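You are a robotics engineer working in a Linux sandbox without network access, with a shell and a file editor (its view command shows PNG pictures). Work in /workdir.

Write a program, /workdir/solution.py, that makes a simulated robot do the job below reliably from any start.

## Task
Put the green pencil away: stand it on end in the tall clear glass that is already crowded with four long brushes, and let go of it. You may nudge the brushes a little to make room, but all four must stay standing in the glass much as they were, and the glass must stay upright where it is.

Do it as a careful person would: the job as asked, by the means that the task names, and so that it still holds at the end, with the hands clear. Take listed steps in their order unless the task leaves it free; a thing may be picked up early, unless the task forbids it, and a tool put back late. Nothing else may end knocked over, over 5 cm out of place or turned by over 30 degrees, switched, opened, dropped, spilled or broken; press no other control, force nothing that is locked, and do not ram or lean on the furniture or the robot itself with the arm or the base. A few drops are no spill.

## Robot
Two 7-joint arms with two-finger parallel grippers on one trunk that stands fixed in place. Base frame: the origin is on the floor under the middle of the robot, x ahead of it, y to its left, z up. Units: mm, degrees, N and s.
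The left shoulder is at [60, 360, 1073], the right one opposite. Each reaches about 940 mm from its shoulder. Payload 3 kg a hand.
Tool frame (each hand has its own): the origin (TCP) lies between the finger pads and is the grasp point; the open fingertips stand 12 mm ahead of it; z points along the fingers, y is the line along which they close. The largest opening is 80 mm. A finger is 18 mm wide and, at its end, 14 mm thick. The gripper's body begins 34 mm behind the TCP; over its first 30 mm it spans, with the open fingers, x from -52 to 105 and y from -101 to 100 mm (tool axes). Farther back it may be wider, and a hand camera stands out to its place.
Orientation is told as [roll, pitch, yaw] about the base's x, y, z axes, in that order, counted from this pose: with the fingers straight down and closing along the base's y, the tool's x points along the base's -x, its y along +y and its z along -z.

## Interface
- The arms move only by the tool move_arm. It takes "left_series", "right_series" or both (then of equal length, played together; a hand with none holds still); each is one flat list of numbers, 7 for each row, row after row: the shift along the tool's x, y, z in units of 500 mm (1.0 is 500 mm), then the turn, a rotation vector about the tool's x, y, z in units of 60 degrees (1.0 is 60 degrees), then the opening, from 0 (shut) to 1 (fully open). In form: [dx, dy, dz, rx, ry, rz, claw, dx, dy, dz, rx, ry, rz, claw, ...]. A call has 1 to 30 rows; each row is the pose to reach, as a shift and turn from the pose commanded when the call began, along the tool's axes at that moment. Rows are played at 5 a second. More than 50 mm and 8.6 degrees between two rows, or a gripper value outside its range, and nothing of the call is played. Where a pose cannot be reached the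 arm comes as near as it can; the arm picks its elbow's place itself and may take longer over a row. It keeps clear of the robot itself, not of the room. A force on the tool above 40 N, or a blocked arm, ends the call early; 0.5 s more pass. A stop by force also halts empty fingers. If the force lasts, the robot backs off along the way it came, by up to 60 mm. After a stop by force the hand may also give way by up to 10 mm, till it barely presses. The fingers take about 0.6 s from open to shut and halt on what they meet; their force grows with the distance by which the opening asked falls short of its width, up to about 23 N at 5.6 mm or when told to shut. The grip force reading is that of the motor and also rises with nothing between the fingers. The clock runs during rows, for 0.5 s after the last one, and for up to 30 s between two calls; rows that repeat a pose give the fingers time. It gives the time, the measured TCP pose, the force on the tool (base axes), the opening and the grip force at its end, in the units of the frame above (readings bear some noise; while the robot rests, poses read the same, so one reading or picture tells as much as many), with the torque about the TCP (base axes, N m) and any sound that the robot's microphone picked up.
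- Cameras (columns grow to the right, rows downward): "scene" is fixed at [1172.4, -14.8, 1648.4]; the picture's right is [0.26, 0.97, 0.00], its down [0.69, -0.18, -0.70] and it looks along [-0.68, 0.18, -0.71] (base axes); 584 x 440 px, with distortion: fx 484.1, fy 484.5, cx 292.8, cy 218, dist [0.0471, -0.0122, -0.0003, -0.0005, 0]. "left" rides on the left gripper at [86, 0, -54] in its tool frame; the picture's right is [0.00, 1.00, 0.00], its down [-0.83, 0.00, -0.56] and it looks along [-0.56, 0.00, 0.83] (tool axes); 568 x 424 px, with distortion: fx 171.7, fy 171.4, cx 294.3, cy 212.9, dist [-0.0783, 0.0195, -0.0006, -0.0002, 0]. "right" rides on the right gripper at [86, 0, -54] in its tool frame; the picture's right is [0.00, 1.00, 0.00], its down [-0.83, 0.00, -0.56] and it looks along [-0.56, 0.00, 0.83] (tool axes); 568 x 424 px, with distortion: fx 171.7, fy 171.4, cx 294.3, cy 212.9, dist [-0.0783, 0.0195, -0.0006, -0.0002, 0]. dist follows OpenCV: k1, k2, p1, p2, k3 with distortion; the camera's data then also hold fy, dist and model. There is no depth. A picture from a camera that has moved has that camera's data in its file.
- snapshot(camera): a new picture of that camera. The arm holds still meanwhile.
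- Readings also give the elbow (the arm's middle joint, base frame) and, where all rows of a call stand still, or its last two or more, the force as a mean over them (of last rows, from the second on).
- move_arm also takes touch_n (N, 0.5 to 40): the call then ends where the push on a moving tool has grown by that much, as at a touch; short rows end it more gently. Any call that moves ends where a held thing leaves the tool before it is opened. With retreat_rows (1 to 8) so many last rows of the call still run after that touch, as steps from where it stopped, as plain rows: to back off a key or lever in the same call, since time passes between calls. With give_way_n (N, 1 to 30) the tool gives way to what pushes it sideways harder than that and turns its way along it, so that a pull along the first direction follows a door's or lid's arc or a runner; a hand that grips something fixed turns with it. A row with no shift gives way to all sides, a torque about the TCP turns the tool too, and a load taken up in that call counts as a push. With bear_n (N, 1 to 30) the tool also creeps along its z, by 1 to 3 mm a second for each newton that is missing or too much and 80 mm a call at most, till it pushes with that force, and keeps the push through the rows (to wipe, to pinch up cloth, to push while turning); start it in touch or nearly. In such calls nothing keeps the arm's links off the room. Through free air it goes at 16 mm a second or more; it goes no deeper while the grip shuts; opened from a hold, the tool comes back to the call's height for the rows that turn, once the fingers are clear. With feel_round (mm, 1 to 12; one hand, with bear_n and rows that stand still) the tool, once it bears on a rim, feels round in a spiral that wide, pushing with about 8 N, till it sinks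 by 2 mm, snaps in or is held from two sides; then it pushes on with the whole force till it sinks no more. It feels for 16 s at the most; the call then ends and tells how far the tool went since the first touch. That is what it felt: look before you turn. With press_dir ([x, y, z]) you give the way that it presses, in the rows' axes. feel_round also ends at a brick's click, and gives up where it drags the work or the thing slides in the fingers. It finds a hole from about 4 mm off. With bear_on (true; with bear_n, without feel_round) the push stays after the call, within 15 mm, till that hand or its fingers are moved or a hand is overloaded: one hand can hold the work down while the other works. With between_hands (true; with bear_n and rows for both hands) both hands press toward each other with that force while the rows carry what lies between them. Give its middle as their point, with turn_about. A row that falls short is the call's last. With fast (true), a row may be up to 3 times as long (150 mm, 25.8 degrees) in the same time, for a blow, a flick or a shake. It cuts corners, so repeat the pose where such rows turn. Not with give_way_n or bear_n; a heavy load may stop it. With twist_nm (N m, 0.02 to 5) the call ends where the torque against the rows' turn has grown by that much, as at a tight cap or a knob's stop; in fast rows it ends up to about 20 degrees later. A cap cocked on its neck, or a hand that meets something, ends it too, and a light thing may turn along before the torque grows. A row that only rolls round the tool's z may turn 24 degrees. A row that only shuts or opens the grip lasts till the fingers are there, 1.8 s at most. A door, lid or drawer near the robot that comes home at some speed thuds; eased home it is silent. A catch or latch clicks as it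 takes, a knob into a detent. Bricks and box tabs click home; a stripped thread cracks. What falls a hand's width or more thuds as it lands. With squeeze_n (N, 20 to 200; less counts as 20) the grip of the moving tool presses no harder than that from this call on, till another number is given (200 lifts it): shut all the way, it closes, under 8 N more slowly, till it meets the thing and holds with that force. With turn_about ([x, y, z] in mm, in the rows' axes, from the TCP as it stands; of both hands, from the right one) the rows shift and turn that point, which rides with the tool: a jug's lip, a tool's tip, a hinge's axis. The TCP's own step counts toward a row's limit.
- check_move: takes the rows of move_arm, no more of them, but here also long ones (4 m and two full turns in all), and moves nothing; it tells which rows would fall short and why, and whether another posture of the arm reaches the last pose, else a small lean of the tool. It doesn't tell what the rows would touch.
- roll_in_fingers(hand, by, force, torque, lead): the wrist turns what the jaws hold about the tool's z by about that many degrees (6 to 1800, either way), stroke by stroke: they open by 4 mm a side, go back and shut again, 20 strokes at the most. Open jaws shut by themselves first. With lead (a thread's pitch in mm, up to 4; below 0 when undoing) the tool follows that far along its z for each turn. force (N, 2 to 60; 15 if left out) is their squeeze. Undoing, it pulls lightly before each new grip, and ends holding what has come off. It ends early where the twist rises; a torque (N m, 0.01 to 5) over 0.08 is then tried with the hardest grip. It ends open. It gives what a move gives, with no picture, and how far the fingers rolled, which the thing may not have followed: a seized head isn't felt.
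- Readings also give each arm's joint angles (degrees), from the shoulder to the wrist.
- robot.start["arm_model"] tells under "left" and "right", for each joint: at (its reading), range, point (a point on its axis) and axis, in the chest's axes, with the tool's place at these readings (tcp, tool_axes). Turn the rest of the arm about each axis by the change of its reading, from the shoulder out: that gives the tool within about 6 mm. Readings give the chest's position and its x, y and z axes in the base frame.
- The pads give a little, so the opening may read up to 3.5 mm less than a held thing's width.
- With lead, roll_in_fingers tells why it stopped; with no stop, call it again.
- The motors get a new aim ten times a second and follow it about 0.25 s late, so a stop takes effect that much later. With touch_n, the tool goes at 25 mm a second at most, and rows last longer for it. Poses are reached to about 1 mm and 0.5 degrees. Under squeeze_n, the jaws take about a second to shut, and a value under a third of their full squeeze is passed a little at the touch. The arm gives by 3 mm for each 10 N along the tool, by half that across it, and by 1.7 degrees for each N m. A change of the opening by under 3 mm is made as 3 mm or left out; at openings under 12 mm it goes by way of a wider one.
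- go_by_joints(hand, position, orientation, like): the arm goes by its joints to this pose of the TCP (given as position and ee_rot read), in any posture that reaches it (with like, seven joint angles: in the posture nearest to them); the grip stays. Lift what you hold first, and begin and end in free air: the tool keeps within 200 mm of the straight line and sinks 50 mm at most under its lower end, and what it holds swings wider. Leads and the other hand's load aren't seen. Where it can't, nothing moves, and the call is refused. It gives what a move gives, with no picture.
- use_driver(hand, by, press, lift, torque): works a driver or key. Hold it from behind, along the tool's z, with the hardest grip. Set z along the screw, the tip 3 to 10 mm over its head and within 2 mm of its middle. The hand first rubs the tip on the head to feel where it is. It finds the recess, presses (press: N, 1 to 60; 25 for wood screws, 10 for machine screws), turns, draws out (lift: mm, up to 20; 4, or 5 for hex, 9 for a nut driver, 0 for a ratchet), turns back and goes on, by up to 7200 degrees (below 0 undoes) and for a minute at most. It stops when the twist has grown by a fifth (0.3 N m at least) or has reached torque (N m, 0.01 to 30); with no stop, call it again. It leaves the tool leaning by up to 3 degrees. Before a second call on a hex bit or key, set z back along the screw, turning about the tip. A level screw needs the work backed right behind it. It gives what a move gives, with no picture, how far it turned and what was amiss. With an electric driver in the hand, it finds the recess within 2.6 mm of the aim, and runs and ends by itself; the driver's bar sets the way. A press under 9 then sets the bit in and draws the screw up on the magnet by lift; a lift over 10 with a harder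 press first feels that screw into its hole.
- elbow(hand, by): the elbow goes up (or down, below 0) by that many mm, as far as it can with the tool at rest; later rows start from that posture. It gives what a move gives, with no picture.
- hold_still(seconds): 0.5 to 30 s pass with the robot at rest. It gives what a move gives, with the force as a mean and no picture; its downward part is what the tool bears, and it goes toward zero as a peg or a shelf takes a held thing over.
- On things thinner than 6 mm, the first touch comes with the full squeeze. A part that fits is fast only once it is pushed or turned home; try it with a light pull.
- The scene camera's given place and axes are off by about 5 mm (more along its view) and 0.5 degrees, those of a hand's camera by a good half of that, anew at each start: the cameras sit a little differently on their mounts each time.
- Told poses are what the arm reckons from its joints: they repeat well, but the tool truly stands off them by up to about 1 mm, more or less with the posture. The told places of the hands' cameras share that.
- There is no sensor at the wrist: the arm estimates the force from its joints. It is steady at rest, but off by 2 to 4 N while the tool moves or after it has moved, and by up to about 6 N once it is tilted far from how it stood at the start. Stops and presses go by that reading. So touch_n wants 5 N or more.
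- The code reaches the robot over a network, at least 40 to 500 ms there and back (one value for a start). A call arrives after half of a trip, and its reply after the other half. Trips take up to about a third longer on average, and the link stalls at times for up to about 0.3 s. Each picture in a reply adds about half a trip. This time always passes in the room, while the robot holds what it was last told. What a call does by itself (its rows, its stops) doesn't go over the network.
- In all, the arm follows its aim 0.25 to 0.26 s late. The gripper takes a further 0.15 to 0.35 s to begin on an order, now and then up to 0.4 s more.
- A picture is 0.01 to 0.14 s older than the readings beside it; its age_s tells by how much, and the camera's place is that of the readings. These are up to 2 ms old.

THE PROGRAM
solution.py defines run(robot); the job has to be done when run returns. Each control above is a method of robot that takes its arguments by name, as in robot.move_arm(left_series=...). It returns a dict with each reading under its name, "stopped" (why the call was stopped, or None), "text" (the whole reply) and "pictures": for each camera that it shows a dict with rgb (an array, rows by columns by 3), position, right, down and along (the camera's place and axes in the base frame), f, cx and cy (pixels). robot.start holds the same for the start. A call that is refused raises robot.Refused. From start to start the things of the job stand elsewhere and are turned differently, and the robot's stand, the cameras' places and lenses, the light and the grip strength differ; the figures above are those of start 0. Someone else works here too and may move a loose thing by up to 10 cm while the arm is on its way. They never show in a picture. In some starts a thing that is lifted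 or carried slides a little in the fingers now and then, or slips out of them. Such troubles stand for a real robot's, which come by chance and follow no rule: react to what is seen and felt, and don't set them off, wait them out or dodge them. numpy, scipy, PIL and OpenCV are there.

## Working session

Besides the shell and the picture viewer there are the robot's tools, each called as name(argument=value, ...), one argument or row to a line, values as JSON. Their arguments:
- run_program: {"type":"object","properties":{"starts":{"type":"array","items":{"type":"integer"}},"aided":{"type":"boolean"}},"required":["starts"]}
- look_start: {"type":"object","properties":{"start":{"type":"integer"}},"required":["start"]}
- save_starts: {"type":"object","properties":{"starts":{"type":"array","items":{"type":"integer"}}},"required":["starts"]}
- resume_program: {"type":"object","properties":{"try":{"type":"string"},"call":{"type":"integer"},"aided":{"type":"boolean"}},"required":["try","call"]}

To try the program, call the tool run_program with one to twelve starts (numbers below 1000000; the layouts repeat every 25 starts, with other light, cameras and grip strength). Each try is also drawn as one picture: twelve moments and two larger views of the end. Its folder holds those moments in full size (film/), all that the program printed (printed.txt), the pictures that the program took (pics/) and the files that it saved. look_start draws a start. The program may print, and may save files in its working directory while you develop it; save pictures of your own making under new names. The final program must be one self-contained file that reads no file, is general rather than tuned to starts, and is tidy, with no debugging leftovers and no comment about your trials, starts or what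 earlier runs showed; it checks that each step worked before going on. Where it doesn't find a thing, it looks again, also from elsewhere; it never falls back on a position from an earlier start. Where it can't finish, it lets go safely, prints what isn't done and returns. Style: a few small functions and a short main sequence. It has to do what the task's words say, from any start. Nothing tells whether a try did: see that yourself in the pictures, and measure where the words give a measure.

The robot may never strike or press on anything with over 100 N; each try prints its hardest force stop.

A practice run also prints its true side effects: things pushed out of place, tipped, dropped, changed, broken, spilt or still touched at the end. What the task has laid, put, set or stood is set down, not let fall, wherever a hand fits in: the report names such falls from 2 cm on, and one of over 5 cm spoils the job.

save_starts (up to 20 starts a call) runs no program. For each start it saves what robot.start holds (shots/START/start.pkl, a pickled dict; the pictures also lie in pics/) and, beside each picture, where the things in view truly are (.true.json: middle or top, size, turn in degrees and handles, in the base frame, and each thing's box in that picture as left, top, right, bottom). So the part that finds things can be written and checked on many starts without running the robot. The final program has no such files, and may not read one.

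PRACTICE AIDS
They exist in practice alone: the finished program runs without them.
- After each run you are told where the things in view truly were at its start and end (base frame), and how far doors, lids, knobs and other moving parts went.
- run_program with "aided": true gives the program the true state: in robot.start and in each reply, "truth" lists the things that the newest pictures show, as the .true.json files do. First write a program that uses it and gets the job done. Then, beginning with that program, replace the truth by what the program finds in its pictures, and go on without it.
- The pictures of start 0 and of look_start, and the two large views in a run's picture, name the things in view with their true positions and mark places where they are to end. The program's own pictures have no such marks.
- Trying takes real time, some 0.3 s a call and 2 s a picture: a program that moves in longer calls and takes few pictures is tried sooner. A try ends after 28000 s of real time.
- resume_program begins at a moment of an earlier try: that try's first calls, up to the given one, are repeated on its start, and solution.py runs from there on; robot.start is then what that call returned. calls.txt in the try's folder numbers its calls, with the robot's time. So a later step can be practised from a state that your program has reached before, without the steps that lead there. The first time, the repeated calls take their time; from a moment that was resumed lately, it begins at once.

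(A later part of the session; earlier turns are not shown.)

```bash
cd /workdir; ls; ls dev; ls runs | tail -20; wc -l dev/core.py; diff dev/core.py dev/core_v10.py && echo same
```

```text
dev
pics
runs
shots
solution.py
start0
trace.txt
aided1.py
aided2.py
base.py
brush5.py
build.sh
cache_glass.py
case100.py
case16.py
case16b.py
case38.py
case62.py
case62b.py
chk.py
core.py
core_v1.py
core_v10.py
core_v2.py
core_v3.py
core_v4.py
core_v5.py
core_v6.py
core_v7.py
core_v8.py
core_v9.py
cover.py
cover2.py
cover3.py
crop.py
drop.py
eraser.py
final_views.py
fingers.py
geo.py
green2.py
green3.py
harness.py
held.py
m.txt
margins.py
out.png
out29.png
prelude.py
putback.py
sag300.py
see.py
slips.py
slips2.py
standing.py
standing2.pkl
standing2.py
vis.py
why.py
why2.py
why3.py
why4.py
033_start305
033_start306
033_start307
033_start308
033_start309
033_start310
033_start311
034_start300
034_start304
035_start300
036_start304
037_start325
037_start329
037_start336
037_start341
037_start344
038_start350
038_start354
038_start359
038_start369
802 dev/core.py
same
```

```bash
cd /workdir; sed -n 1,420p dev/core.py
```

```text
"""Stand the green pencil in the glass of brushes.

The pencil is taken by its eraser end, turned upright and lowered into the
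free side of the glass.  If it lies so that this grip cannot be had, it is first
laid or drawn to a better place.  Units: mm and degrees, in the base frame.
"""
from collections import namedtuple
from itertools import chain, islice, product

import cv2
import numpy as np
from scipy import ndimage
from scipy.spatial.transform import Rotation

UP = np.array([0., 0., 1.])
FINGERS_DOWN = np.diag([-1., 1., -1.])
SIDE = {'left': 1, 'right': -1}
AREA = (500, -650), (1000, 750)                          # the part of the bench that is searched
BENCH, FLOOR, RIM, TIPS = 800., 813.5, 950., 1040.       # heights: bench, glass floor, rim, brush tips
CLEAR, HIGH = 1130., 1220.                               # travel heights: empty or level, pencil upright
LENGTH, GREEN, HOLD = 172., (24., 158.), 14.             # along the pencil, from its eraser end
RESTING = [0, -21, -7, 126, -2, 75, -41]                 # the joint angles of a parked arm
SPOTS = 8, 30, 60, 86, 120, 152                          # where the pencil may be taken to move it on the bench
SLANTS = 0, 12, 22, -20, -33, -42                        # how far the hand may lean, toward its camera or away
PULL = 48.                                               # the length of a drag
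ROUNDS = 30
FINGERS = np.array([                                     # boxes round the shut fingers and the hand, in tool axes
    [[-9, -14, -8], [9, 14, 12]], [[-10, -22, -20], [10, 22, -8]], [[-11, -26, -34], [11, 26, -20]]], float)
BODY = np.array([
    [[-22, -102, -50], [22, 102, -34]], [[-32, -104, -100], [32, 104, -50]],
    [[-53, -20, -82], [-30, 20, -42]], [[72, -17, -82], [110, 17, -45]], [[30, -8, -100], [72, 8, -66]],
    [[-50, -100, -135], [50, 100, -100]], [[-55, -55, -270], [55, 55, -135]]], float)

Pose = namedtuple('Pose', 'p R')                         # the TCP and the tool's axes
Pencil = namedtuple('Pencil', 'end along')               # the eraser end and the way to the tip
Glass = namedtuple('Glass', 'centre brushes views')      # each brush as its foot and its tip
Bench = namedtuple('Bench', 'edge room')                 # the front edge's x; the free room round points
Placing = namedtuple('Placing', 'hand slant seat')
Plan = namedtuple('Plan', 'kind hand grip held route')   # held: the pencil in tool axes


class Mishap(Exception):
    """A step did not work out."""


# ---------------------------------------------------------------- geometry

def unit(vector):
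    return vector / np.linalg.norm(vector)


def level(angle):
    return np.array([np.cos(np.radians(angle)), np.sin(np.radians(angle)), 0.])


def heading(vector):
    return np.degrees(np.arctan2(vector[1], vector[0]))


def wrap(angle):
    return (angle + 180) % 360 - 180


def turn(vector):
    return Rotation.from_rotvec(vector, degrees=True).as_matrix()


def raised(pose, height):
    return Pose(pose.p + height * UP, pose.R)


def backed(pose, distance):
    return Pose(pose.p - distance * pose.R[:, 2], pose.R)


def on(pencil, distance):
    """The points that lie at these distances from the pencil's eraser end."""
    return pencil.end + np.multiply.outer(distance, pencil.along)


def in_tool(pose, pencil):
    return Pencil((pencil.end - pose.p) @ pose.R, pencil.along @ pose.R)


def in_room(pose, held):
    return Pencil(pose.p + pose.R @ held.end, pose.R @ held.along)


def grip_pose(point, along, toward, slant):
    """The pose whose fingertips just pass the pencil at `point`, leaning back by `slant`."""
    c, s = np.cos(np.radians(slant)), np.sin(np.radians(slant))
    x, z = s * toward - c * along, c * toward + s * along
    return Pose(point - (12 * c + 9 * abs(s) - 4) * toward, np.c_[x, np.cross(z, x), z])


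# ---------------------------------------------------------------- the arm's reach and room

def shoulder(hand):
    return np.array([60., 360. * SIDE[hand], 1073.])


def stretch(hand, pose):
    """The distance from shoulder to wrist; the arm is straight at 719."""
    x, y, z = (shoulder(hand) - pose.p) @ pose.R
    return np.hypot(z + 207, np.hypot(x, y) - 88)


def wrist_turn(hand, pose):
    """About the angle of the last joint, which runs from -209 to 119."""
    x, y, _ = (shoulder(hand) + 450 * UP - pose.p) @ pose.R
    return wrap(SIDE[hand] * heading((x, y)) + 45) - 45


def bend(hand, pose):
    """By how much level fingers point aside from the arm; the wrist cannot pass through straight."""
    return wrap(heading(pose.R[:, 2]) - heading(pose.p - shoulder(hand)))


def leeway(hand, pose):
    """What the arm has to spare at this pose and just before it, in mm of reach or degrees of the wrist."""
    wrist = wrist_turn(hand, pose)
    return min(719 - stretch(hand, pose), 719 - stretch(hand, backed(pose, 70)), 119 - wrist, wrist + 209)


def aloft(hand, pose, height=CLEAR, limit=680):
    """The pose at a travel height, drawn in toward the shoulder as far as the reach asks."""
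    pose = raised(pose, height - pose.p[2])
    while stretch(hand, pose) > limit:
        pose = Pose(pose.p + 5 * level(heading(shoulder(hand) - pose.p)), pose.R)
    return pose


def chart(hand, pose):
    """Position, swing and twist of a pose, the twist counted the way the wrist can turn."""
    z = pose.R[:, 2]
    swing = np.cross(-UP, z) / np.sinc(np.arccos(np.clip(-z[2], -1, 1)) / np.pi) * 180 / np.pi
    near = heading(pose.p - shoulder(hand)) + SIDE[hand] * wrist_turn(hand, pose)
    return np.r_[pose.p, swing[:2], near + wrap(heading(-(turn(-swing) @ pose.R)[:, 0]) - near)]


def between(hand, poses, step, angle):
    """The poses after the first, filled in so that no step is longer than given."""
    path = []
    for a, b in zip(poses, poses[1:]):
        a, b = chart(hand, a), chart(hand, b)
        count = int(max(np.linalg.norm((b - a)[:3]) / step, np.linalg.norm((b - a)[3:]) / angle)) + 1
        for *place, swing_x, swing_y, twist in np.linspace(a, b, count + 1)[1:]:
            path.append(Pose(np.array(place), turn([swing_x, swing_y, 0]) @ turn(twist * UP) @ FINGERS_DOWN))
    return path


def line_gap(line, points):
    return np.linalg.norm(points - on(line, np.clip((points - line.end) @ line.along, 0, LENGTH)), axis=1).min()


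def hand_gap(pose, points, opening=14):
    boxes = np.r_[FINGERS + np.outer((-.5, .5), (0, opening, 0)), BODY]
    local = ((points - pose.p) @ pose.R)[:, None]
    return np.linalg.norm(local - np.clip(local, boxes[:, 0], boxes[:, 1]), axis=2).min()


def forearm_gap(hand, pose, points):
    z = pose.R[:, 2]
    back = unit(shoulder(hand) + 250 * UP - pose.p + 207 * z)
    wrist = pose.p - 207 * z + 88 * unit(back - z * (back @ z))
    hub = wrist + 72 * SIDE[hand] * unit(np.cross(back, z))
    return min(line_gap(Pencil(start, back), points) for start in (wrist, hub)) - 64


def brush_points(glass, start, count):
    return np.concatenate([np.linspace(foot + start * (tip - foot), tip, count) for foot, tip in glass.brushes])


def path_gap(hand, poses, glass, held=None, opening=14):
    """How near the arm and a held pencil come to the glass and its brushes."""
    wall = [glass.centre + 30 * level(a) + z * UP for a in range(0, 360, 30) for z in np.linspace(BENCH, RIM, 8)]
    points = np.r_[wall, brush_points(glass, .65, 6)]
    return min(min(hand_gap(pose, points, opening), forearm_gap(hand, pose, points),
                   line_gap(in_room(pose, held), points) if held else np.inf)
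               for pose in poses[:1] + between(hand, poses, 20, 8))


# ---------------------------------------------------------------- seeing

def project(picture, points):
    """The rows and columns at which the points are seen."""
    local = (points - picture['position']) @ np.array([picture[axis] for axis in ('right', 'down', 'along')]).T
    x, y = np.moveaxis(local[..., :2] / np.maximum(local[..., 2:], 1), -1, 0)
    k1, k2, p1, p2, k3 = picture['dist']
    r = np.minimum(x * x + y * y, 5)
    gain = 1 + r * (k1 + r * (k2 + r * k3)) + 2 * (p1 * y + p2 * x)
    return np.array([picture['fy'] * (y * gain + p1 * r) + picture['cy'],
                     picture['f'] * (x * gain + p2 * r) + picture['cx']])


def sample(picture, image, points):
    """The image's values at the points; 0 outside the picture."""
    return ndimage.map_coordinates(image, project(picture, points), order=1)


def tone(picture, red, green, blue):
    """A mix of the logarithms of the colours, so that contrasts do not depend on the light."""
    return np.log(picture['rgb'] + 8.) @ (red, green, blue)


def greenness(picture):
    return tone(picture, -.7, 1, -.3)


def plane(low, high, height, step):
    x, y = np.mgrid[low[0]:high[0]:step, low[1]:high[1]:step]
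    return np.dstack([x, y, np.full(x.shape, height)])


def see_rim(pictures, low, high, step):
    """The foot of the likeliest thin dark ring at the rim's height, and the share of it that shows."""
    grid, inside = plane(np.subtract(low, 40), np.add(high, 40), RIM, step), np.s_[int(40 / step):-int(40 / step)]
    score = 0
    for picture in pictures:
        light = sample(picture, tone(picture, 0, 1, 0), grid)
        for angle in range(0, 360, 10):
            shifts = np.round(np.outer((25, 31, 37), level(angle)[:2]) / step).astype(int)
            inner, ring, outer = (np.roll(light, -shift, (0, 1)) for shift in shifts)
            score += np.clip((np.minimum(inner, outer) - ring) / .15, 0, 1) * (ring > 1) / (36 * len(pictures))
    score = ndimage.gaussian_filter(score, 1 / step)[inside, inside]
    return grid[inside, inside].reshape(-1, 3)[score.argmax()] * (1, 1, 0), score.max()


def stick_lines(centre, top, radii):
    """Lines from the floor of the glass up to `top` that pass the rim at these radii, and points along each."""
    feet = [foot for foot in plane((-24, -24), (25, 25), FLOOR, 4).reshape(-1, 3) if np.hypot(*foot[:2]) < 25]
    rests = [radius * level(angle) + RIM * UP for radius in radii for angle in range(0, 360, 4)]
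    reach = (top - FLOOR) / (RIM - FLOOR)
    lines = centre + np.array([(foot, foot + reach * (rest - foot)) for foot in feet for rest in rests])
    return lines, lines[:, :1] + np.linspace(.25, .95, 24)[:, None] * np.diff(lines, axis=1)


def see_brushes(views, centre):
    """Up to four lines in the glass that are dark in all views."""
    lines, points = stick_lines(centre, TIPS, [23.5])
    dark = [ndimage.black_tophat(ndimage.gaussian_filter(tone(view, 0, 1, 0), .5), 15) / .6 for view in views]
    seen = [sample(view, np.clip(image, 0, 1), points) for view, image in zip(views, dark)]
    score, brushes = np.sort(seen, axis=0)[:2].mean((0, 2)), []
    while len(brushes) < 4 and score.max() > .25:
        best = score.argmax()
        brushes.append(lines[best])
        score[np.linalg.norm(points - points[best], axis=2)[:, 8:].min(1) < 6] = 0
    return np.array(brushes)


def see_glass(views, guess):
    """The glass and its brushes from views all round it; the camera's mounting error cancels between them."""
    guess, _ = see_rim(views, guess - 40, guess + 40, 2)
    rims, scores = zip(*(see_rim([view], guess - 12, guess + 12, .5) for view in views))
    if np.mean(scores) < .35:
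        return None
    centre = np.mean(rims, axis=0)
    views = [dict(view, position=view['position'] + centre - rim) for view, rim in zip(views, rims)]
    brushes = see_brushes(views, centre)
    return Glass(centre, brushes, views) if len(brushes) > 1 else None


def green_lines(glass):
    """How much greener than the bench each line is along which the pencil can stand in the glass."""
    _, points = stick_lines(glass.centre, FLOOR + 145, [10, 17, 23.5])
    bench, seen = plane(glass.centre - (0, 100, 0), glass.centre + 100, BENCH, 5), []
    for view in glass.views:
        green = ndimage.gaussian_filter(tone(view, -.5, 1, -.5), .7)
        green -= np.median(sample(view, green, bench))
        seen.append(sample(view, np.clip((green - .02) / .08, 0, 1), points))
    return np.mean(seen, axis=(0, 2))


def pencil_stands_in(glass, first):
    """Whether a line in the glass has turned green since the first look."""
    return (green_lines(glass) - green_lines(first)).max() > .2


def green_streak(picture):
    """The likeliest pencil-sized green streak on the bench: its score, its middle and its heading."""
    grid = plane(*AREA, BENCH + 4, 2)
    ridge = np.clip(ndimage.white_tophat(sample(picture, greenness(picture), grid), 9) / .2, 0, 1)
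    around, found = plane((-70, -70), (71, 71), 0, 2), []
    for angle in range(0, 180, 3):
        short, off = np.abs(around @ level(angle)) < 66, np.abs(around @ level(angle + 90))
        line, flanks = short & (off < 2.5), short & (off > 8) & (off < 13)
        score = cv2.filter2D(ridge.astype(np.float32), -1, line / line.sum() - flanks / flanks.sum())
        found.append((score.max(), grid.reshape(-1, 3)[score.argmax()], angle))
    return max(found, key=lambda streak: streak[0])


def see_pencil(picture):
    """The pencil lying on the bench, or None unless the picture shows all of it."""
    score, middle, angle = green_streak(picture)
    if score < .6:
        return None
    s, w = np.mgrid[-100:100, -8:9]
    green = sample(picture, greenness(picture), middle + s[..., None] * level(angle) + w[..., None] * level(angle + 90))
    green = np.maximum(green - np.median(green[:, [0, -1]]), 1e-3)
    profile = ndimage.gaussian_filter1d(green[:, 5:-5].mean(1), 1.5)
    body = np.flatnonzero(profile > np.median(profile[40:160]) / 2)
    body = max(np.split(body, np.flatnonzero(np.diff(body) > 30) + 1), key=len)
    axis = np.polyfit(s[body].ravel(), w[body].ravel(), 1, w=green[body].ravel())
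    first, last = (middle + e * level(angle) + np.polyval(axis, e) * level(angle + 90) for e in s[body[[0, -1]], 0])
    middle, along = (first + last) / 2, unit(last - first)
    ways = [Pencil(middle - np.mean(GREEN) * way, way) for way in (along, -along)]
    pink = [sample(picture, tone(picture, .3, -1, .7), on(way, np.arange(3, 20))).mean() for way in ways]
    whole = abs(np.linalg.norm(last - first) - np.ptp(GREEN)) < 8 and np.ptp(pink) > .04
    return ways[np.argmax(pink)] if whole else None


def see_sag(picture, pose, held):
    """The angle by which the pencil has pivoted in the fingers, or None if it is not seen there."""
    across = unit(np.cross(pose.R @ held.along, picture['position'] - pose.p))
    angles = np.arange(-16, 26, .25)
    lines = np.array([on(in_room(Pose(pose.p, pose.R @ turn([0, a, 0])), held), np.arange(45, 155, 2)) for a in angles])
    green = sample(picture, greenness(picture), lines[:, None] + np.arange(-26, 26.1, .5)[:, None, None] * across)
    ridge = ndimage.gaussian_filter1d(green[:, 18:-18] - np.maximum(green[:, :-36], green[:, 36:]), 3, axis=1)
    if np.mean(ridge > .05, axis=2).max() < .75:
        return None
    score = np.maximum(ridge, 0).mean(2).max(1)
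    return np.average(angles, weights=np.maximum(score - .85 * score.max(), 0))


def see_bench(pictures, pencil, glass):
    """The bare part of the bench: the smooth patch round the pencil and the glass."""
    grid, beside = plane(*AREA, BENCH, 5), np.cross(UP, pencil.along)
    line = on(pencil, np.arange(0, LENGTH, 5))
    seeds = np.r_[line[::2] + np.copysign(25, beside[0]) * beside,
                  [glass.centre + 60 * level(angle) for angle in range(-60, 61, 10)]]

    def at(values, points):
        return ndimage.map_coordinates(values, (points - grid[0, 0]).T[:2] / 5, order=0)

    def seeded(smooth):
        patches = ndimage.label(ndimage.binary_opening(smooth, iterations=2))[0]
        return np.isin(patches, np.flatnonzero(np.bincount(at(patches, seeds))[1:] > 3) + 1)

    votes = 0
    for picture in pictures:
        light, warmth = (sample(picture, ndimage.gaussian_filter(tone(picture, *mix), .7), grid)
                         for mix in ((0, 1, 0), (1, 0, -1)))
        edges = np.hypot(*(ndimage.gaussian_gradient_magnitude(values, .7) for values in (light, warmth)))
        votes += seeded((edges < .04) & (light > 1))
    under_pencil = np.linalg.norm(grid[:, :, None] - line, axis=3).min(2) < 24
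    room = 5 * ndimage.distance_transform_edt(np.pad(seeded((votes > 1) | under_pencil), 1))[1:-1, 1:-1]
    return Bench(grid[np.argmax(np.sum(room > 0, axis=1) > 40), 0, 0], lambda points: at(room, points).min())


# ---------------------------------------------------------------- planning

def failures(pose, failed):
    """How often a step has gone wrong at about this place; it counts half if the hand was turned otherwise."""
    return sum(1 if np.trace(pose.R.T @ R) > 2.8 else .5 for p, R in failed if np.linalg.norm(pose.p - p) < 20)


def placings(glass, failed):
    """Poses for holding the pencil in the glass, leaning away from the brushes, each with its cost and kind."""
    brushes, tips = brush_points(glass, 0, 24), glass.brushes[:, 1]
    swept = np.concatenate([brush_points(glass, .65, 9)] + [tips - drop * UP for drop in range(10, 120, 10)])
    for side, (foot, rest) in product(range(0, 360, 15), ((9, 16), (4, 19), (0, 22))):
        along = unit((foot - rest) * level(side) + (FLOOR - RIM) * UP)
        pencil = Pencil(glass.centre + foot * level(side) + FLOOR * UP - LENGTH * along, along)
        room = line_gap(pencil, brushes) - 7
        for way, slant in product(range(0, 360, 6) if room > 0 else (), (0, 10, 20)):
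            seat = grip_pose(on(pencil, HOLD), along, unit(level(way) - along * (level(way) @ along)), slant)
            gap = hand_gap(seat, swept) - 4
            for hand in SIDE:
                far = max(stretch(hand, seat), stretch(hand, raised(seat, 160)))
                bent = abs(bend(hand, seat))
                if far < 712 and bent > 25 and gap > -3:
                    cost = max(0, far - 670) / 6 + max(0, 55 - bent) / 5 + rest / 8 - min(gap, 14) - min(room, 10)
                    yield cost + 4 * failures(seat, failed), (hand, slant, way // 18), Placing(hand, slant, seat)


def shortlists(glass, failed):
    """The best placings, one of each kind: first the best of all, then the best of the less suited hand."""
    best = {}
    for cost, kind, placing in sorted(placings(glass, failed), key=lambda entry: entry[0]):
        best.setdefault(kind, (cost, placing))
    entries = list(best.values())
    while entries:
        yield [placing for cost, placing in entries if cost < entries[0][0] + 3]
        entries = [(cost, placing) for cost, placing in entries if placing.hand != entries[0][1].hand]


def approach(hand, grip):
    return [aloft(hand, backed(grip, 70)), backed(grip, 70), grip]


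def finger_room(grip, bench):
    """How far from other things on the bench the opened fingers come down."""
    fingers = grip.p + np.outer((28, -28), grip.R[:, 1])
    return bench.room(np.maximum(fingers, (bench.edge + 15, -np.inf, 0)))


def carrying(hand, seat, bench, y):
    """The pose for carrying the pencil high: over the bench and leaning away from its edge, in case it falls."""
    place = np.array([np.clip(bench.edge + 95, 700, 820), y, HIGH])
    yaw = heading(place - shoulder(hand)) + SIDE[hand] * (20 if SIDE[hand] * bend(hand, seat) > 0 else -45)
    return Pose(place, turn(yaw * UP) @ turn([0, -55, 0]) @ turn(180 * UP) @ FINGERS_DOWN)


def watching(hand, shown):
    """The pose from which this hand's camera looks level at the pencil that is shown."""
    return Pose(shown.p + (-185, 205 * SIDE[hand], -10), turn(-55 * SIDE[hand] * UP) @ turn([0, -48, 0]) @ FINGERS_DOWN)


def direct_plans(pencil, glass, bench, options, failed, spare):
    """Ways to take the pencil by its eraser end and stand it in the glass, with so much room to spare."""
    for detour, (hand, slant, seat) in product((False, True), options):
        grip = grip_pose(on(pencil, HOLD), pencil.along, -UP, slant)
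        if failures(grip, failed) or leeway(hand, grip) < 11 + spare or not finger_room(grip, bench):
            continue
        held, above = in_tool(grip, pencil), [carrying(hand, seat, bench, grip.p[1])] if detour else []
        route = [raised(grip, 70), *above, carrying(hand, seat, bench, 0), aloft(hand, seat, HIGH, 710),
                 raised(seat, 165)]
        if (path_gap(hand, approach(hand, grip), glass) > 20 + spare and path_gap(hand, route[-3:], glass, held) > 1
                and path_gap(hand, route[:-2], glass, held) > 25 + spare):
            yield Plan('direct', hand, grip, held, route + [seat])
```

```bash
cd /workdir; sed -n 420,830p dev/core.py
```

```text
            yield Plan('direct', hand, grip, held, route + [seat])


def awkwardness(hand, grip, opening, glass, failed):
    """How poor a pose at the bench is for reach and for room beside the glass; infinite if it will not do."""
    if (spare := leeway(hand, grip)) < 6 or (gap := path_gap(hand, approach(hand, grip), glass, None, opening)) < 2:
        return np.inf
    return max(0, 29 - spare) + max(0, 35 - gap) ** 2 / 10 + 30 * failures(grip, failed)


def ranked(entries):
    """The choices in (cost, choice) entries that have a finite cost, cheapest first."""
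    return [choice for cost, choice in sorted(entries, key=lambda entry: entry[0]) if cost < np.inf]


def relay_grips(pencil, glass, bench, taker, failed):
    """Grips anywhere along the pencil, each with a cost that is low where the fingers come down on bare bench."""
    for hand, way, spot, slant in product(SIDE, (1, -1), SPOTS, SLANTS):
        grip = grip_pose(on(pencil, spot), way * pencil.along, -UP, slant)
        cost = awkwardness(hand, grip, 28, glass, failed) + abs(spot - 86) / 6 + abs(slant) / 4 + 10 * (hand != taker)
        yield cost - 3 * min(finger_room(grip, bench), 15), Plan('relay', hand, grip, in_tool(grip, pencil), [])


def drag_plans(pencil, glass, bench, failed):
    """Ways to draw the pencil out of a tight or far place with one fingertip of the open hand, each with its cost."""
    for pull in map(level, range(0, 360, 15)):
        way = np.linspace(0, PULL * pull, 7)
        gaps = [min(110, line_gap(pencil, glass.centre + BENCH * UP - shift[None])) for shift in way]
        if min(gaps) < min(gaps[0], 60) - 1 or (on(pencil, LENGTH / 2) + way[-1])[0] < bench.edge + 35:
            continue
        for spot, aside, hand, slant in product(SPOTS, np.outer((47, -47), np.cross(UP, pull)), SIDE, SLANTS):
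            middle = on(pencil, spot) - 5 * pull + aside
            grip = grip_pose(middle, -np.copysign(1, slant) * pull, -UP, slant)
            cost = awkwardness(hand, grip, 80, glass, failed) + abs(spot - 86) / 6
            cost += way[-1, 0] - gaps[-1] - min(bench.room(middle + aside + way), 20)
            yield cost, Plan('drag', hand, grip, None, [Pose(grip.p + way[-1], grip.R)])


def effort(hand, start, goal):
    change = chart(hand, goal) - chart(hand, start)
    return np.hypot(*change[:2]) + abs(change[5])


def free_lies(glass, bench, options):
    """Places for the pencil on bare bench, each with a cost that is low where the way on to the glass is easy."""
    for x, y, angle in product(range(625, 876, 25), range(-450, 551, 50), range(0, 360, 15)):
        lie = Pencil(np.array([x, y, BENCH + 4]) - LENGTH / 2 * level(angle), level(angle))
        space = bench.room(on(lie, np.arange(-20, LENGTH + 5, 12)))
        if space > 30 and line_gap(lie, glass.centre[None] + BENCH * UP) > 110:
            cost = line_gap(lie, shoulder(options[0].hand)[None]) / 2
            for rank, (hand, slant, seat) in enumerate(options[:4]):
                grip = grip_pose(on(lie, HOLD), lie.along, -UP, slant)
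                if leeway(hand, grip) > 30:
                    cost = min(cost, rank + effort(hand, grip, seat) / 15)
            yield cost - min(space, 80) / 2, lie


def relay_plans(taking, lies, glass, failed, high):
    """Ways to lay the pencil down elsewhere, low over the bench or high over the glass, each with its cost."""
    _, hand, grip, held, _ = taking
    found, margin = [], min(15, .7 * path_gap(hand, approach(hand, grip), glass, held))
    for cost, lie in lies:
        axes = turn((heading(lie.along) - heading(grip.R @ held.along)) * UP) @ grip.R
        lay = Pose(lie.end - axes @ held.end, axes)
        if leeway(hand, lay) > 20:
            found.append((cost + effort(hand, grip, lay) / 20 + 30 * failures(lay, failed) + 20 * high, lay))
    found.sort(key=lambda entry: entry[0])
    for rank in np.unique(np.geomspace(1, len(found), 60).astype(int)) if found else ():
        cost, lay = found[rank - 1]
        detour = [*approach(hand, grip)[1::-1], *approach(hand, lay)[:2]] if high else []
        route = [raised(grip, 30), *detour, raised(lay, 30)]
        if path_gap(hand, approach(hand, lay), glass) > 25 and path_gap(hand, route, glass, held) > margin:
            yield cost, taking._replace(route=route + [lay])


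# ---------------------------------------------------------------- moving

class Rig:
    """The robot and its last readings, moved by poses in the base frame."""

    def __init__(self, robot):
        self.robot, self.now, self.claw = robot, robot.start, dict.fromkeys(SIDE, 1.)
        self.taken = None                                # the plan by which the pencil is held

    def pose(self, hand):
        axes = Rotation.from_euler('xyz', self.now[hand + '_ee_rot'], degrees=True).as_matrix() @ FINGERS_DOWN
        return Pose(np.array(self.now[hand + '_position'], float), axes)

    def series(self, hand, path):
        (p0, R0), last, rows = self.pose(hand), np.zeros(3), []
        for p, R in path:
            spin = Rotation.from_matrix(R0.T @ R).as_rotvec(degrees=True)
            last = spin if np.linalg.norm(spin - last) < 180 else spin - 360 * unit(spin)    # on past a half turn
            rows += [*(p - p0) @ R0 / 500, *last / 60, self.claw[hand]]
        return {hand + '_series': list(map(float, rows))}

    def reaches(self, hand, *poses):
        path = between(hand, [self.pose(hand), *poses], 300, 40)
        try:
            return 'every row is in reach' in self.robot.check_move(**self.series(hand, path))['text']
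        except self.robot.Refused:
            return False

    def move(self, hand, *poses, step=40, exact=True, **touch):
        """Go through the poses; with touch_n, end early at a touch and tell whether there was one."""
        path = between(hand, [self.pose(hand), *poses], step, 7)
        for part in (path[first:first + 24] for first in range(0, len(path), 24)):
            self.now = self.robot.move_arm(**self.series(hand, part), **touch)
            if self.taken and not self.holds():
                raise Mishap('the pencil has slipped out of the fingers')
            if self.now['stopped']:
                if touch and 'force on the tool changed' in self.now['stopped']:
                    return True
                raise Mishap(self.now['stopped'])
            miss = chart(hand, self.pose(hand)) - chart(hand, part[-1])
            if exact and (np.linalg.norm(miss[:3]) > 8 or np.linalg.norm(wrap(miss[3:])) > 5):
                raise Mishap('the arm fell short of its pose')
        return False

    def rest(self, hand):
        """Go to the waiting place by the joints, which also brings the elbow back to its usual place."""
        place, yaw = [500, 420 * SIDE[hand], 1170], -35 * SIDE[hand]
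        try:
            self.now = self.robot.go_by_joints(hand=hand, position=place, orientation=[0, 0, yaw], like=RESTING)
        except self.robot.Refused:
            self.move(hand, Pose(np.array(place), turn(yaw * UP) @ FINGERS_DOWN))
        if self.now['stopped']:
            raise Mishap(self.now['stopped'])

    def grip(self, hand, opening):
        self.claw[hand], self.taken = opening / 80, None
        self.now = self.robot.move_arm(**self.series(hand, [self.pose(hand)] * 5))

    def holds(self):
        slipped = 'left the tool' in (self.now['stopped'] or '')
        return self.taken and self.now[self.taken.hand + '_opening'] > 3 and not slipped

    def look(self, camera):
        return self.robot.snapshot(camera=camera)['pictures'][camera]


def rise(rig, hand):
    """Go up to the travel height, or as near to it as the arm can."""
    pose = rig.pose(hand)
    height, leave, straight = (CLEAR, backed, 70) if pose.R[2, 2] < -.7 else (HIGH, raised, 160)
    if pose.p[2] < height - 10:
        free = leave(pose, min(height - pose.p[2], straight))
        rig.move(hand, free, aloft(hand, free, height, 700), exact=False)


def park(rig, hand):
    """Rise, then go and wait in front of the bench."""
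    rise(rig, hand)
    if np.abs(np.subtract(rig.now[hand + '_joint angles'], RESTING)).max() > 10:
        rig.rest(hand)


def views_around(rig, point):
    """Three pictures from above the point, a third of a turn apart, by the nearer hand."""
    hand, other = sorted(SIDE, key=lambda side: np.linalg.norm(point - shoulder(side)))
    park(rig, other)
    rig.claw[hand], views = 1., []
    for wrist in (90, -30, -150)[::1 if wrist_turn(hand, rig.pose(hand)) > -60 else -1]:
        yaw = heading(point - shoulder(hand)) + SIDE[hand] * wrist
        rig.move(hand, aloft(hand, Pose(point, turn(yaw * UP) @ FINGERS_DOWN)))
        views.append(rig.look(hand))
    return views


def lookouts(rig, scene):
    """Pictures to search in: the scene camera's, then those from places all along the bench."""
    yield [scene]
    for y in (0, 280, -280, 520, -520):
        yield views_around(rig, np.array([720., y, 0]))


def find_glass(rig, scene, known):
    """The glass, measured from right above it; if it has been seen already, that place is looked at first."""
    guesses = (see_rim(pictures, *AREA, 2) for pictures in lookouts(rig, scene))
    for guess, score in chain([(known.centre, 1)] if known else [], guesses):
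        if score > .28 and (glass := see_glass(views_around(rig, guess), guess)):
            return glass
    return None


def alike(pencil, others):
    return [other for other in others
            if np.linalg.norm(other.end - pencil.end) < 25 and other.along @ pencil.along > .99]


def find_pencil(rig, scene):
    """The pencil, measured from right above it, and the pictures taken there."""
    for pictures in lookouts(rig, scene):
        score, guess, _ = max(map(green_streak, pictures), key=lambda streak: streak[0])
        if score > .5:
            views = views_around(rig, guess)
            near, far = (list(filter(None, map(see_pencil, group))) for group in (views, pictures))
            for pencil in near:
                if len(alike(pencil, near + far)) > 1:
                    end, along = np.mean(alike(pencil, near), axis=0)
                    return Pencil(end, unit(along)), views
    return None, []


def confirmed(rig, plans):
    """Those of the first few plans whose poses the arm says it can reach."""
    return (plan for plan in islice(plans, 40) if rig.reaches(plan.hand, *approach(plan.hand, plan.grip), *plan.route))


def choose_plan(rig, pencil, glass, bench, failed):
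    """A plan to take the pencil straight to the glass, else to a place that allows it, else a step that way.

    Lifting it level over the glass comes last: that leads along the bench's edge, over which it might fall.
    """
    options, steps = [], []
    for high, options in product((False, True), shortlists(glass, failed)):
        for plan in confirmed(rig, direct_plans(pencil, glass, bench, options, failed, 0)):
            return plan
        lies = [(cost, lie) for cost, lie in free_lies(glass, bench, options) if not alike(lie, [pencil])]
        grips = ranked(relay_grips(pencil, glass, bench, options[0].hand, failed))
        for rank, taking in enumerate(confirmed(rig, grips)):
            for cost, plan in islice(relay_plans(taking, lies, glass, failed, high), 6):
                onward = direct_plans(in_room(plan.route[-1], plan.held), glass, bench, options, failed, 7)
                if any(confirmed(rig, onward)) and any(confirmed(rig, [plan])):
                    return plan
                steps.append((cost + rank, plan))
    drags = ranked(drag_plans(pencil, glass, bench, failed)) if options else []
    return next(chain(confirmed(rig, ranked(steps)), confirmed(rig, drags)), None)


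def lower(rig, hand, pose):
    """Go down gently till something is met; tell whether it was."""
    return rig.move(hand, raised(pose, -8), step=3, touch_n=5)


def reach_down(rig, hand, grip, opening, highest):
    """Bring the fingertips down to the bench, or on to a thing that is lower than `highest`."""
    rig.claw[hand] = opening / 80
    above, before, _ = approach(hand, grip)
    rig.move(hand, above)
    if not rig.move(hand, before, raised(grip, 18), touch_n=12) and not lower(rig, hand, grip):
        rig.move(hand, grip)
    if rig.pose(hand).p[2] > grip.p[2] + highest:
        raise Mishap('something is in the way of the hand')


def drag(rig, plan):
    reach_down(rig, plan.hand, plan.grip, 80, 10)
    p, R = rig.pose(plan.hand)
    end = Pose(p + plan.route[0].p - plan.grip.p, R)
    rig.move(plan.hand, end, step=5, exact=False, bear_n=6, press_dir=(-UP @ R).tolist())


def pick_up(rig, plan):
    reach_down(rig, plan.hand, plan.grip, 28, 5)
    rig.grip(plan.hand, 0)
    if not 4 < rig.now[plan.hand + '_opening'] < 10:
        rig.grip(plan.hand, 28)
        raise Mishap('the fingers did not shut on the pencil')
    rig.taken = plan


def lay_down(rig, hand, route):
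    rig.move(hand, *route[:-1], raised(route[-1], 18))
    if not lower(rig, hand, route[-1]) and route[-1] is not rig.taken.grip:
        raise Mishap('no bench was felt under the pencil')
    rig.grip(hand, 24)


def check_hang(rig, plan):
    """By how much the pencil has pivoted in the fingers, as the other hand's camera sees it."""
    other = min(SIDE, key=lambda side: side == plan.hand)
    rig.claw[other] = 1.
    rig.move(other, watching(other, rig.pose(plan.hand)))
    sag = see_sag(rig.look(other), rig.pose(plan.hand), plan.held)
    park(rig, other)
    if sag is None or abs(sag) > 15:
        raise Mishap('the pencil does not hang in the fingers as it should')
    return sag if abs(sag) > 1 else 0


def check_glass(rig, scene, glass):
    """Make sure that the scene camera does not see the glass elsewhere than it did."""
    (before, was), (after, now) = (see_rim([picture], glass.centre - 150, glass.centre + 150, 1)
                                   for picture in (scene, rig.look('scene')))
    if min(was, now) > .4 and np.linalg.norm(after - before) > 5:
        raise Mishap('the glass has moved')


def stand_in_glass(rig, plan, scene, glass):
    """See how the pencil hangs, turn it upright over the glass, lower it to the floor and let go."""
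    hand = plan.hand
    rig.move(hand, *plan.route[1:-3])
    sag = check_hang(rig, plan)
    check_glass(rig, scene, glass)
    top, hover, seat = plan.route[-3:] = [Pose(p, R @ turn([0, -sag, 0])) for p, R in plan.route[-3:]]
    rig.move(hand, top, hover, step=30)
    if rig.move(hand, raised(seat, 14), step=10, touch_n=8):
        raise Mishap('something is in the way in the glass')
    lower(rig, hand, seat)
    rig.grip(hand, 15)
    rig.move(hand, raised(seat, 40), step=8)
    rig.move(hand, hover, top)


def carry_out(rig, plan, scene, glass, failed):
    failed.append(plan.grip)                             # till the pencil is in the fingers
    if plan.kind == 'drag':
        return drag(rig, plan)
    pick_up(rig, plan)
    failed.pop()
    rig.move(plan.hand, plan.route[0], step=15)
    if plan.kind == 'relay':
        return lay_down(rig, plan.hand, plan.route[1:])
    return stand_in_glass(rig, plan, scene, glass)


def put_back(rig, plan):
    """Carry the pencil back the way it came, if the arm can, and lay it where it lay."""
    nearest = np.argmin([np.linalg.norm(pose.p - rig.pose(plan.hand).p) for pose in plan.route[:-1]])
    back = [*plan.route[nearest::-1], plan.grip]
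    if not rig.reaches(plan.hand, *back):
        park(rig, plan.hand)
        back = approach(plan.hand, plan.grip)
    lay_down(rig, plan.hand, back)


def clear_hands(rig):
    """Park both hands, after putting the pencil back if it is still held."""
    if rig.holds():
        put_back(rig, rig.taken)
    rig.taken = None
    for hand in SIDE:
        park(rig, hand)


# ---------------------------------------------------------------- the job

def verdict(first, glass):
    """How the job stands, now that the pencil does not lie on the bench."""
    if not pencil_stands_in(glass, first):
        return 'Not done: the pencil was found neither on the bench nor in the glass.'
    shifts = np.linalg.norm(first.brushes[:, None, 1] - glass.brushes[:, 1], axis=2).min(1)
    if np.linalg.norm(glass.centre - first.centre) > 15:
        return 'The pencil stands in the glass, but the glass is not where it was.'
    if len(glass.brushes) < 4 or shifts.max() > 25:
        return 'The pencil stands in the glass, but not all four brushes are seen as they were.'
    return 'Done: the pencil stands in the glass, and the brushes are as they were.'


def put_pencil_away(rig):
    """Look, then act, round after round, till the pencil is seen in the glass; tell how it ended."""
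    first, failed = None, []
    for _ in range(ROUNDS):
        try:
            clear_hands(rig)
            scene = rig.look('scene')
            if not (glass := find_glass(rig, scene, first)):
                return 'Not done: the glass of brushes was not found.'
            first = first or glass
            put_away = pencil_stands_in(glass, first) and not any(map(see_pencil, [scene, *glass.views]))
            pencil, views = (None, []) if put_away else find_pencil(rig, scene)
            if not pencil:
                return verdict(first, glass)
            clear_hands(rig)
            bench = see_bench([scene, *views, *glass.views], pencil, glass)
            if not (plan := choose_plan(rig, pencil, glass, bench, failed)):
                return 'Not done: no safe way was found to take the pencil to the glass.'
            carry_out(rig, plan, scene, glass, failed)
        except (Mishap, rig.robot.Refused) as why:
            print('Trying again:', why)
            if rig.holds():
                failed.append(rig.taken.route[-1])
    return 'Not done: the pencil has not been seen standing in the glass.'


def run(robot):
    rig = Rig(robot)
    print(put_pencil_away(rig))
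    try:
        clear_hands(rig)
    except (Mishap, robot.Refused) as why:
        print('The hands could not be cleared:', why)
```

```bash
cd /workdir; cat dev/harness.py dev/putback.py dev/build.sh; ls runs/038_start350; wc -l runs/038_start350/trace.txt; cat runs/038_start350/printed.txt | cut -c1-200 | tail -40
```

```text
# ======== development logging ========
import pickle as _pk, traceback as _tb, time as _time
_run, _LOG = run, []
_F = open('trace.txt', 'w')
def _say(*a, loud=False):
    print(*a, file=_F, flush=True)
    if loud: print(*a)
def _thing(truth, name): return [t for t in truth or [] if t['name'] == name]
class _Proxy:
    def __init__(s, r): s.r, s.start, s.Refused, s.truth, s.checks, s.seen = r, r.start, r.Refused, r.start.get('truth'), 0, None
    def __getattr__(s, n): return getattr(s.r, n)
    def check_move(s, **k):
        o = s.r.check_move(**k); s.checks += 1
        _say('  check', len(list(k.values())[0]) // 7, o['text'][:230]); return o
    def snapshot(s, camera):
        o = s.r.snapshot(camera=camera); s.truth = o.get('truth'); rig = _RIG[0]
        _LOG.append(dict(name='/'.join(f.name for f in _tb.extract_stack()[-5:-2]), cam=camera, pic=o['pictures'][camera], truth=s.truth, t=rig.now['t'],
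                         poses={h: tuple(rig.pose(h)) for h in SIDE}, held=rig.taken and (rig.taken.hand, tuple(rig.taken.held))))
        return o
_RIG = []
_move, _grip = Rig.move, Rig.grip
def _state(rig, h):
    out = ''
    things = rig.now.get('truth')
    st = [x['centre'][:2] for x in _thing(things, 'tall glass') + _thing(things, 'art brush')]
    if len(st) == 5:
        if rig.robot.seen is not None and np.abs(np.array(st) - rig.robot.seen).max() > 1.5: _say('GLASS CHANGED', (np.array(st) - rig.robot.seen).tolist(), loud=True)
        rig.robot.seen = np.array(st)
    for t in _thing(things, 'pencil'):
        if rig.taken:
            pose = rig.pose(h); c = (np.array(t['centre']) - pose.p) @ pose.R; e = on(rig.taken.held, 86)
            out = f' inhand {(c - e).round(1)} sag {np.degrees(np.arctan2(c[2], -c[0]) - np.arctan2(e[2], -e[0])):.1f}'
    return out
def _m(rig, h, *poses, **k):
    _RIG[:] = [rig]
    try: return _move(rig, h, *poses, **k)
    finally:
        n = rig.now
        _say(_tb.extract_stack()[-2].name, h, rig.pose(h).p, 'err', (rig.pose(h).p - poses[-1].p).round(1), np.round(n[h + '_joint angles']).astype(int), 'F', n[h + '_contact_force'], 'open', n[h + '_opening'], 't', n['t'], _state(rig, h), (n['stopped'] or '')[:200])
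def _g(rig, h, o):
    _grip(rig, h, o); _say('grip', o, rig.now[h + '_opening'], 'F', rig.now[h + '_contact_force'], rig.pose(h).p)
_init = Rig.__init__
def _i(rig, robot): _init(rig, robot); _RIG[:] = [rig]
Rig.__init__ = _i
_rest = Rig.rest
def _r(rig, h):
    _RIG[:] = [rig]; t = rig.now['t']
    try: _rest(rig, h)
    finally: _say('rest', h, rig.pose(h).p, np.round(rig.now[h + '_joint angles']).astype(int), 'dt', round(rig.now['t'] - t, 1), _state(rig, h), rig.now['text'][:150].replace('\n', ' | '))
Rig.move, Rig.grip, Rig.rest = _m, _g, _r
def _wrap(name, tell):
    f = globals()[name]
    def g(*a, **k):
        t = _time.process_time(); o = f(*a, **k); _say(name, tell(o, *a), f'[{_time.process_time() - t:.1f}s]', loud=name != 'find_glass'); return o
    globals()[name] = g
def _tg(o, rig, *a):
    t = _thing(rig.robot.truth, 'tall glass')
    return o and f'{o.centre[:2]} n{len(o.brushes)} ' + (f"err {o.centre[:2] - t[0]['centre'][:2]}" if t else '')
def _tp(o, rig, scene):
    t, p = _thing(rig.robot.truth, 'pencil'), o[0]
    if p and t:
        a = level(t[0]['yaw']); d = on(p, 86) - t[0]['centre']
        return f"{on(p, 86)[:2]} {heading(p.along):.0f} err {d @ a:.1f} {d @ np.cross(UP, a):.1f} {wrap(heading(p.along) - t[0]['yaw']):.1f}"
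    return p and f'{on(p, 86)[:2]} {heading(p.along):.0f}'
def _tc(o, rig, *a):
    p = o; n, rig.robot.checks = rig.robot.checks, 0
    return p and f"{p.kind.upper()} {p.hand} slant {-np.degrees(np.arcsin(p.grip.R[2, 0])):.0f} at {p.grip.p[:2].round()} n{len(p.route)} to {p.route[-1].p[:2].round()} way {heading(p.route[-1].R[:, 2]):.0f} checks {n}"
_wrap('find_glass', _tg); _wrap('find_pencil', _tp); _wrap('choose_plan', _tc)
_wrap('see_sag', lambda o, *a: f'{o}' + _state(_RIG[0], _RIG[0].taken.hand))
def run(robot):
    np.set_printoptions(suppress=True, precision=1, linewidth=200)
    try: _run(_Proxy(robot))
    finally: _pk.dump(_LOG, open('log.pkl', 'wb'))
_n = {'hang': 0, 'glass': 0}
_ch = check_hang
def check_hang(rig, plan):
    o = _ch(rig, plan); _n['hang'] += 1
    if _n['hang'] == 1: raise Mishap('TEST put back from showing')
    return o
_lw = lower
def lower(rig, hand, pose):
    if pose.p[2] > 900:
        _n['glass'] += 1
        if _n['glass'] == 1: raise Mishap('TEST put back from glass')
    return _lw(rig, hand, pose)
_pk2 = park
def park(rig, hand):
    if rig.holds() and hand == rig.taken.hand: _say('PARK WITH PENCIL', loud=True)
    return _pk2(rig, hand)
cd /workdir; cat dev/core.py dev/harness.py > solution.py
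[ -n "$1" ] && sed "s/@MODE/$1/; s/@SALT/$2/" dev/prelude.py >> solution.py; python -c "import ast;ast.parse(open('solution.py').read())"
calls.txt
film
film.png
log.pkl
pics
printed.txt
solution.py
trace.txt
189 runs/038_start350/trace.txt
find_pencil [ 631.6 -139.8] -100 err -0.4 0.6 0.6 [2.1s]
choose_plan DIRECT left slant 10 at [645. -69.] n5 to [640. 494.] way -108 checks 1 [0.6s]
Trying again: the pencil has slipped out of the fingers
find_pencil [660.  -83.9] 45 err 0.0 0.1 0.2 [2.1s]
choose_plan DIRECT left slant 0 at [ 609. -135.] n5 to [636. 491.] way -108 checks 1 [0.6s]
see_sag 0.3076017890234574 inhand [ 0.3 -0.1  0.9] sag 0.7 [0.1s]
Trying again: TEST put back from showing
find_pencil [659.6 -84. ] 46 err -0.3 0.2 0.6 [2.1s]
choose_plan DIRECT left slant 20 at [ 609. -135.] n5 to [630. 491.] way -89 checks 2 [0.7s]
Trying again: the pencil has slipped out of the fingers
find_pencil [788.3 -76.2] 125 err -4.1 1.3 0.3 [2.1s]
choose_plan RELAY right slant -20 at [803. -97.] n3 to [693. 125.] way 105 checks 3 [1.8s]
find_pencil [702.9  94.8] -75 err 0.5 0.8 -0.4 [2.2s]
choose_plan DIRECT left slant 20 at [685. 164.] n5 to [630. 491.] way -89 checks 1 [0.7s]
Trying again: the pencil has slipped out of the fingers
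find_pencil [738.4  72.2] -41 err 0.3 1.8 0.0 [2.2s]
choose_plan DIRECT left slant 20 at [684. 119.] n5 to [633. 494.] way -90 checks 1 [0.9s]
see_sag 5.441319764055061 inhand [ 1.9 -0.4  5.7] sag 4.6 [0.1s]
Trying again: TEST put back from glass
find_pencil [741.7  70.8] -41 err 0.8 1.7 -0.1 [2.2s]
choose_plan DIRECT left slant 20 at [687. 118.] n5 to [614. 490.] way -53 checks 2 [0.9s]
see_sag 1.284479805431283 inhand [ 0.6 -0.4  0.1] sag 0.3 [0.1s]
Trying again: the pencil has slipped out of the fingers
find_pencil None [9.5s]
Not done: the pencil was found neither on the bench nor in the glass.
```

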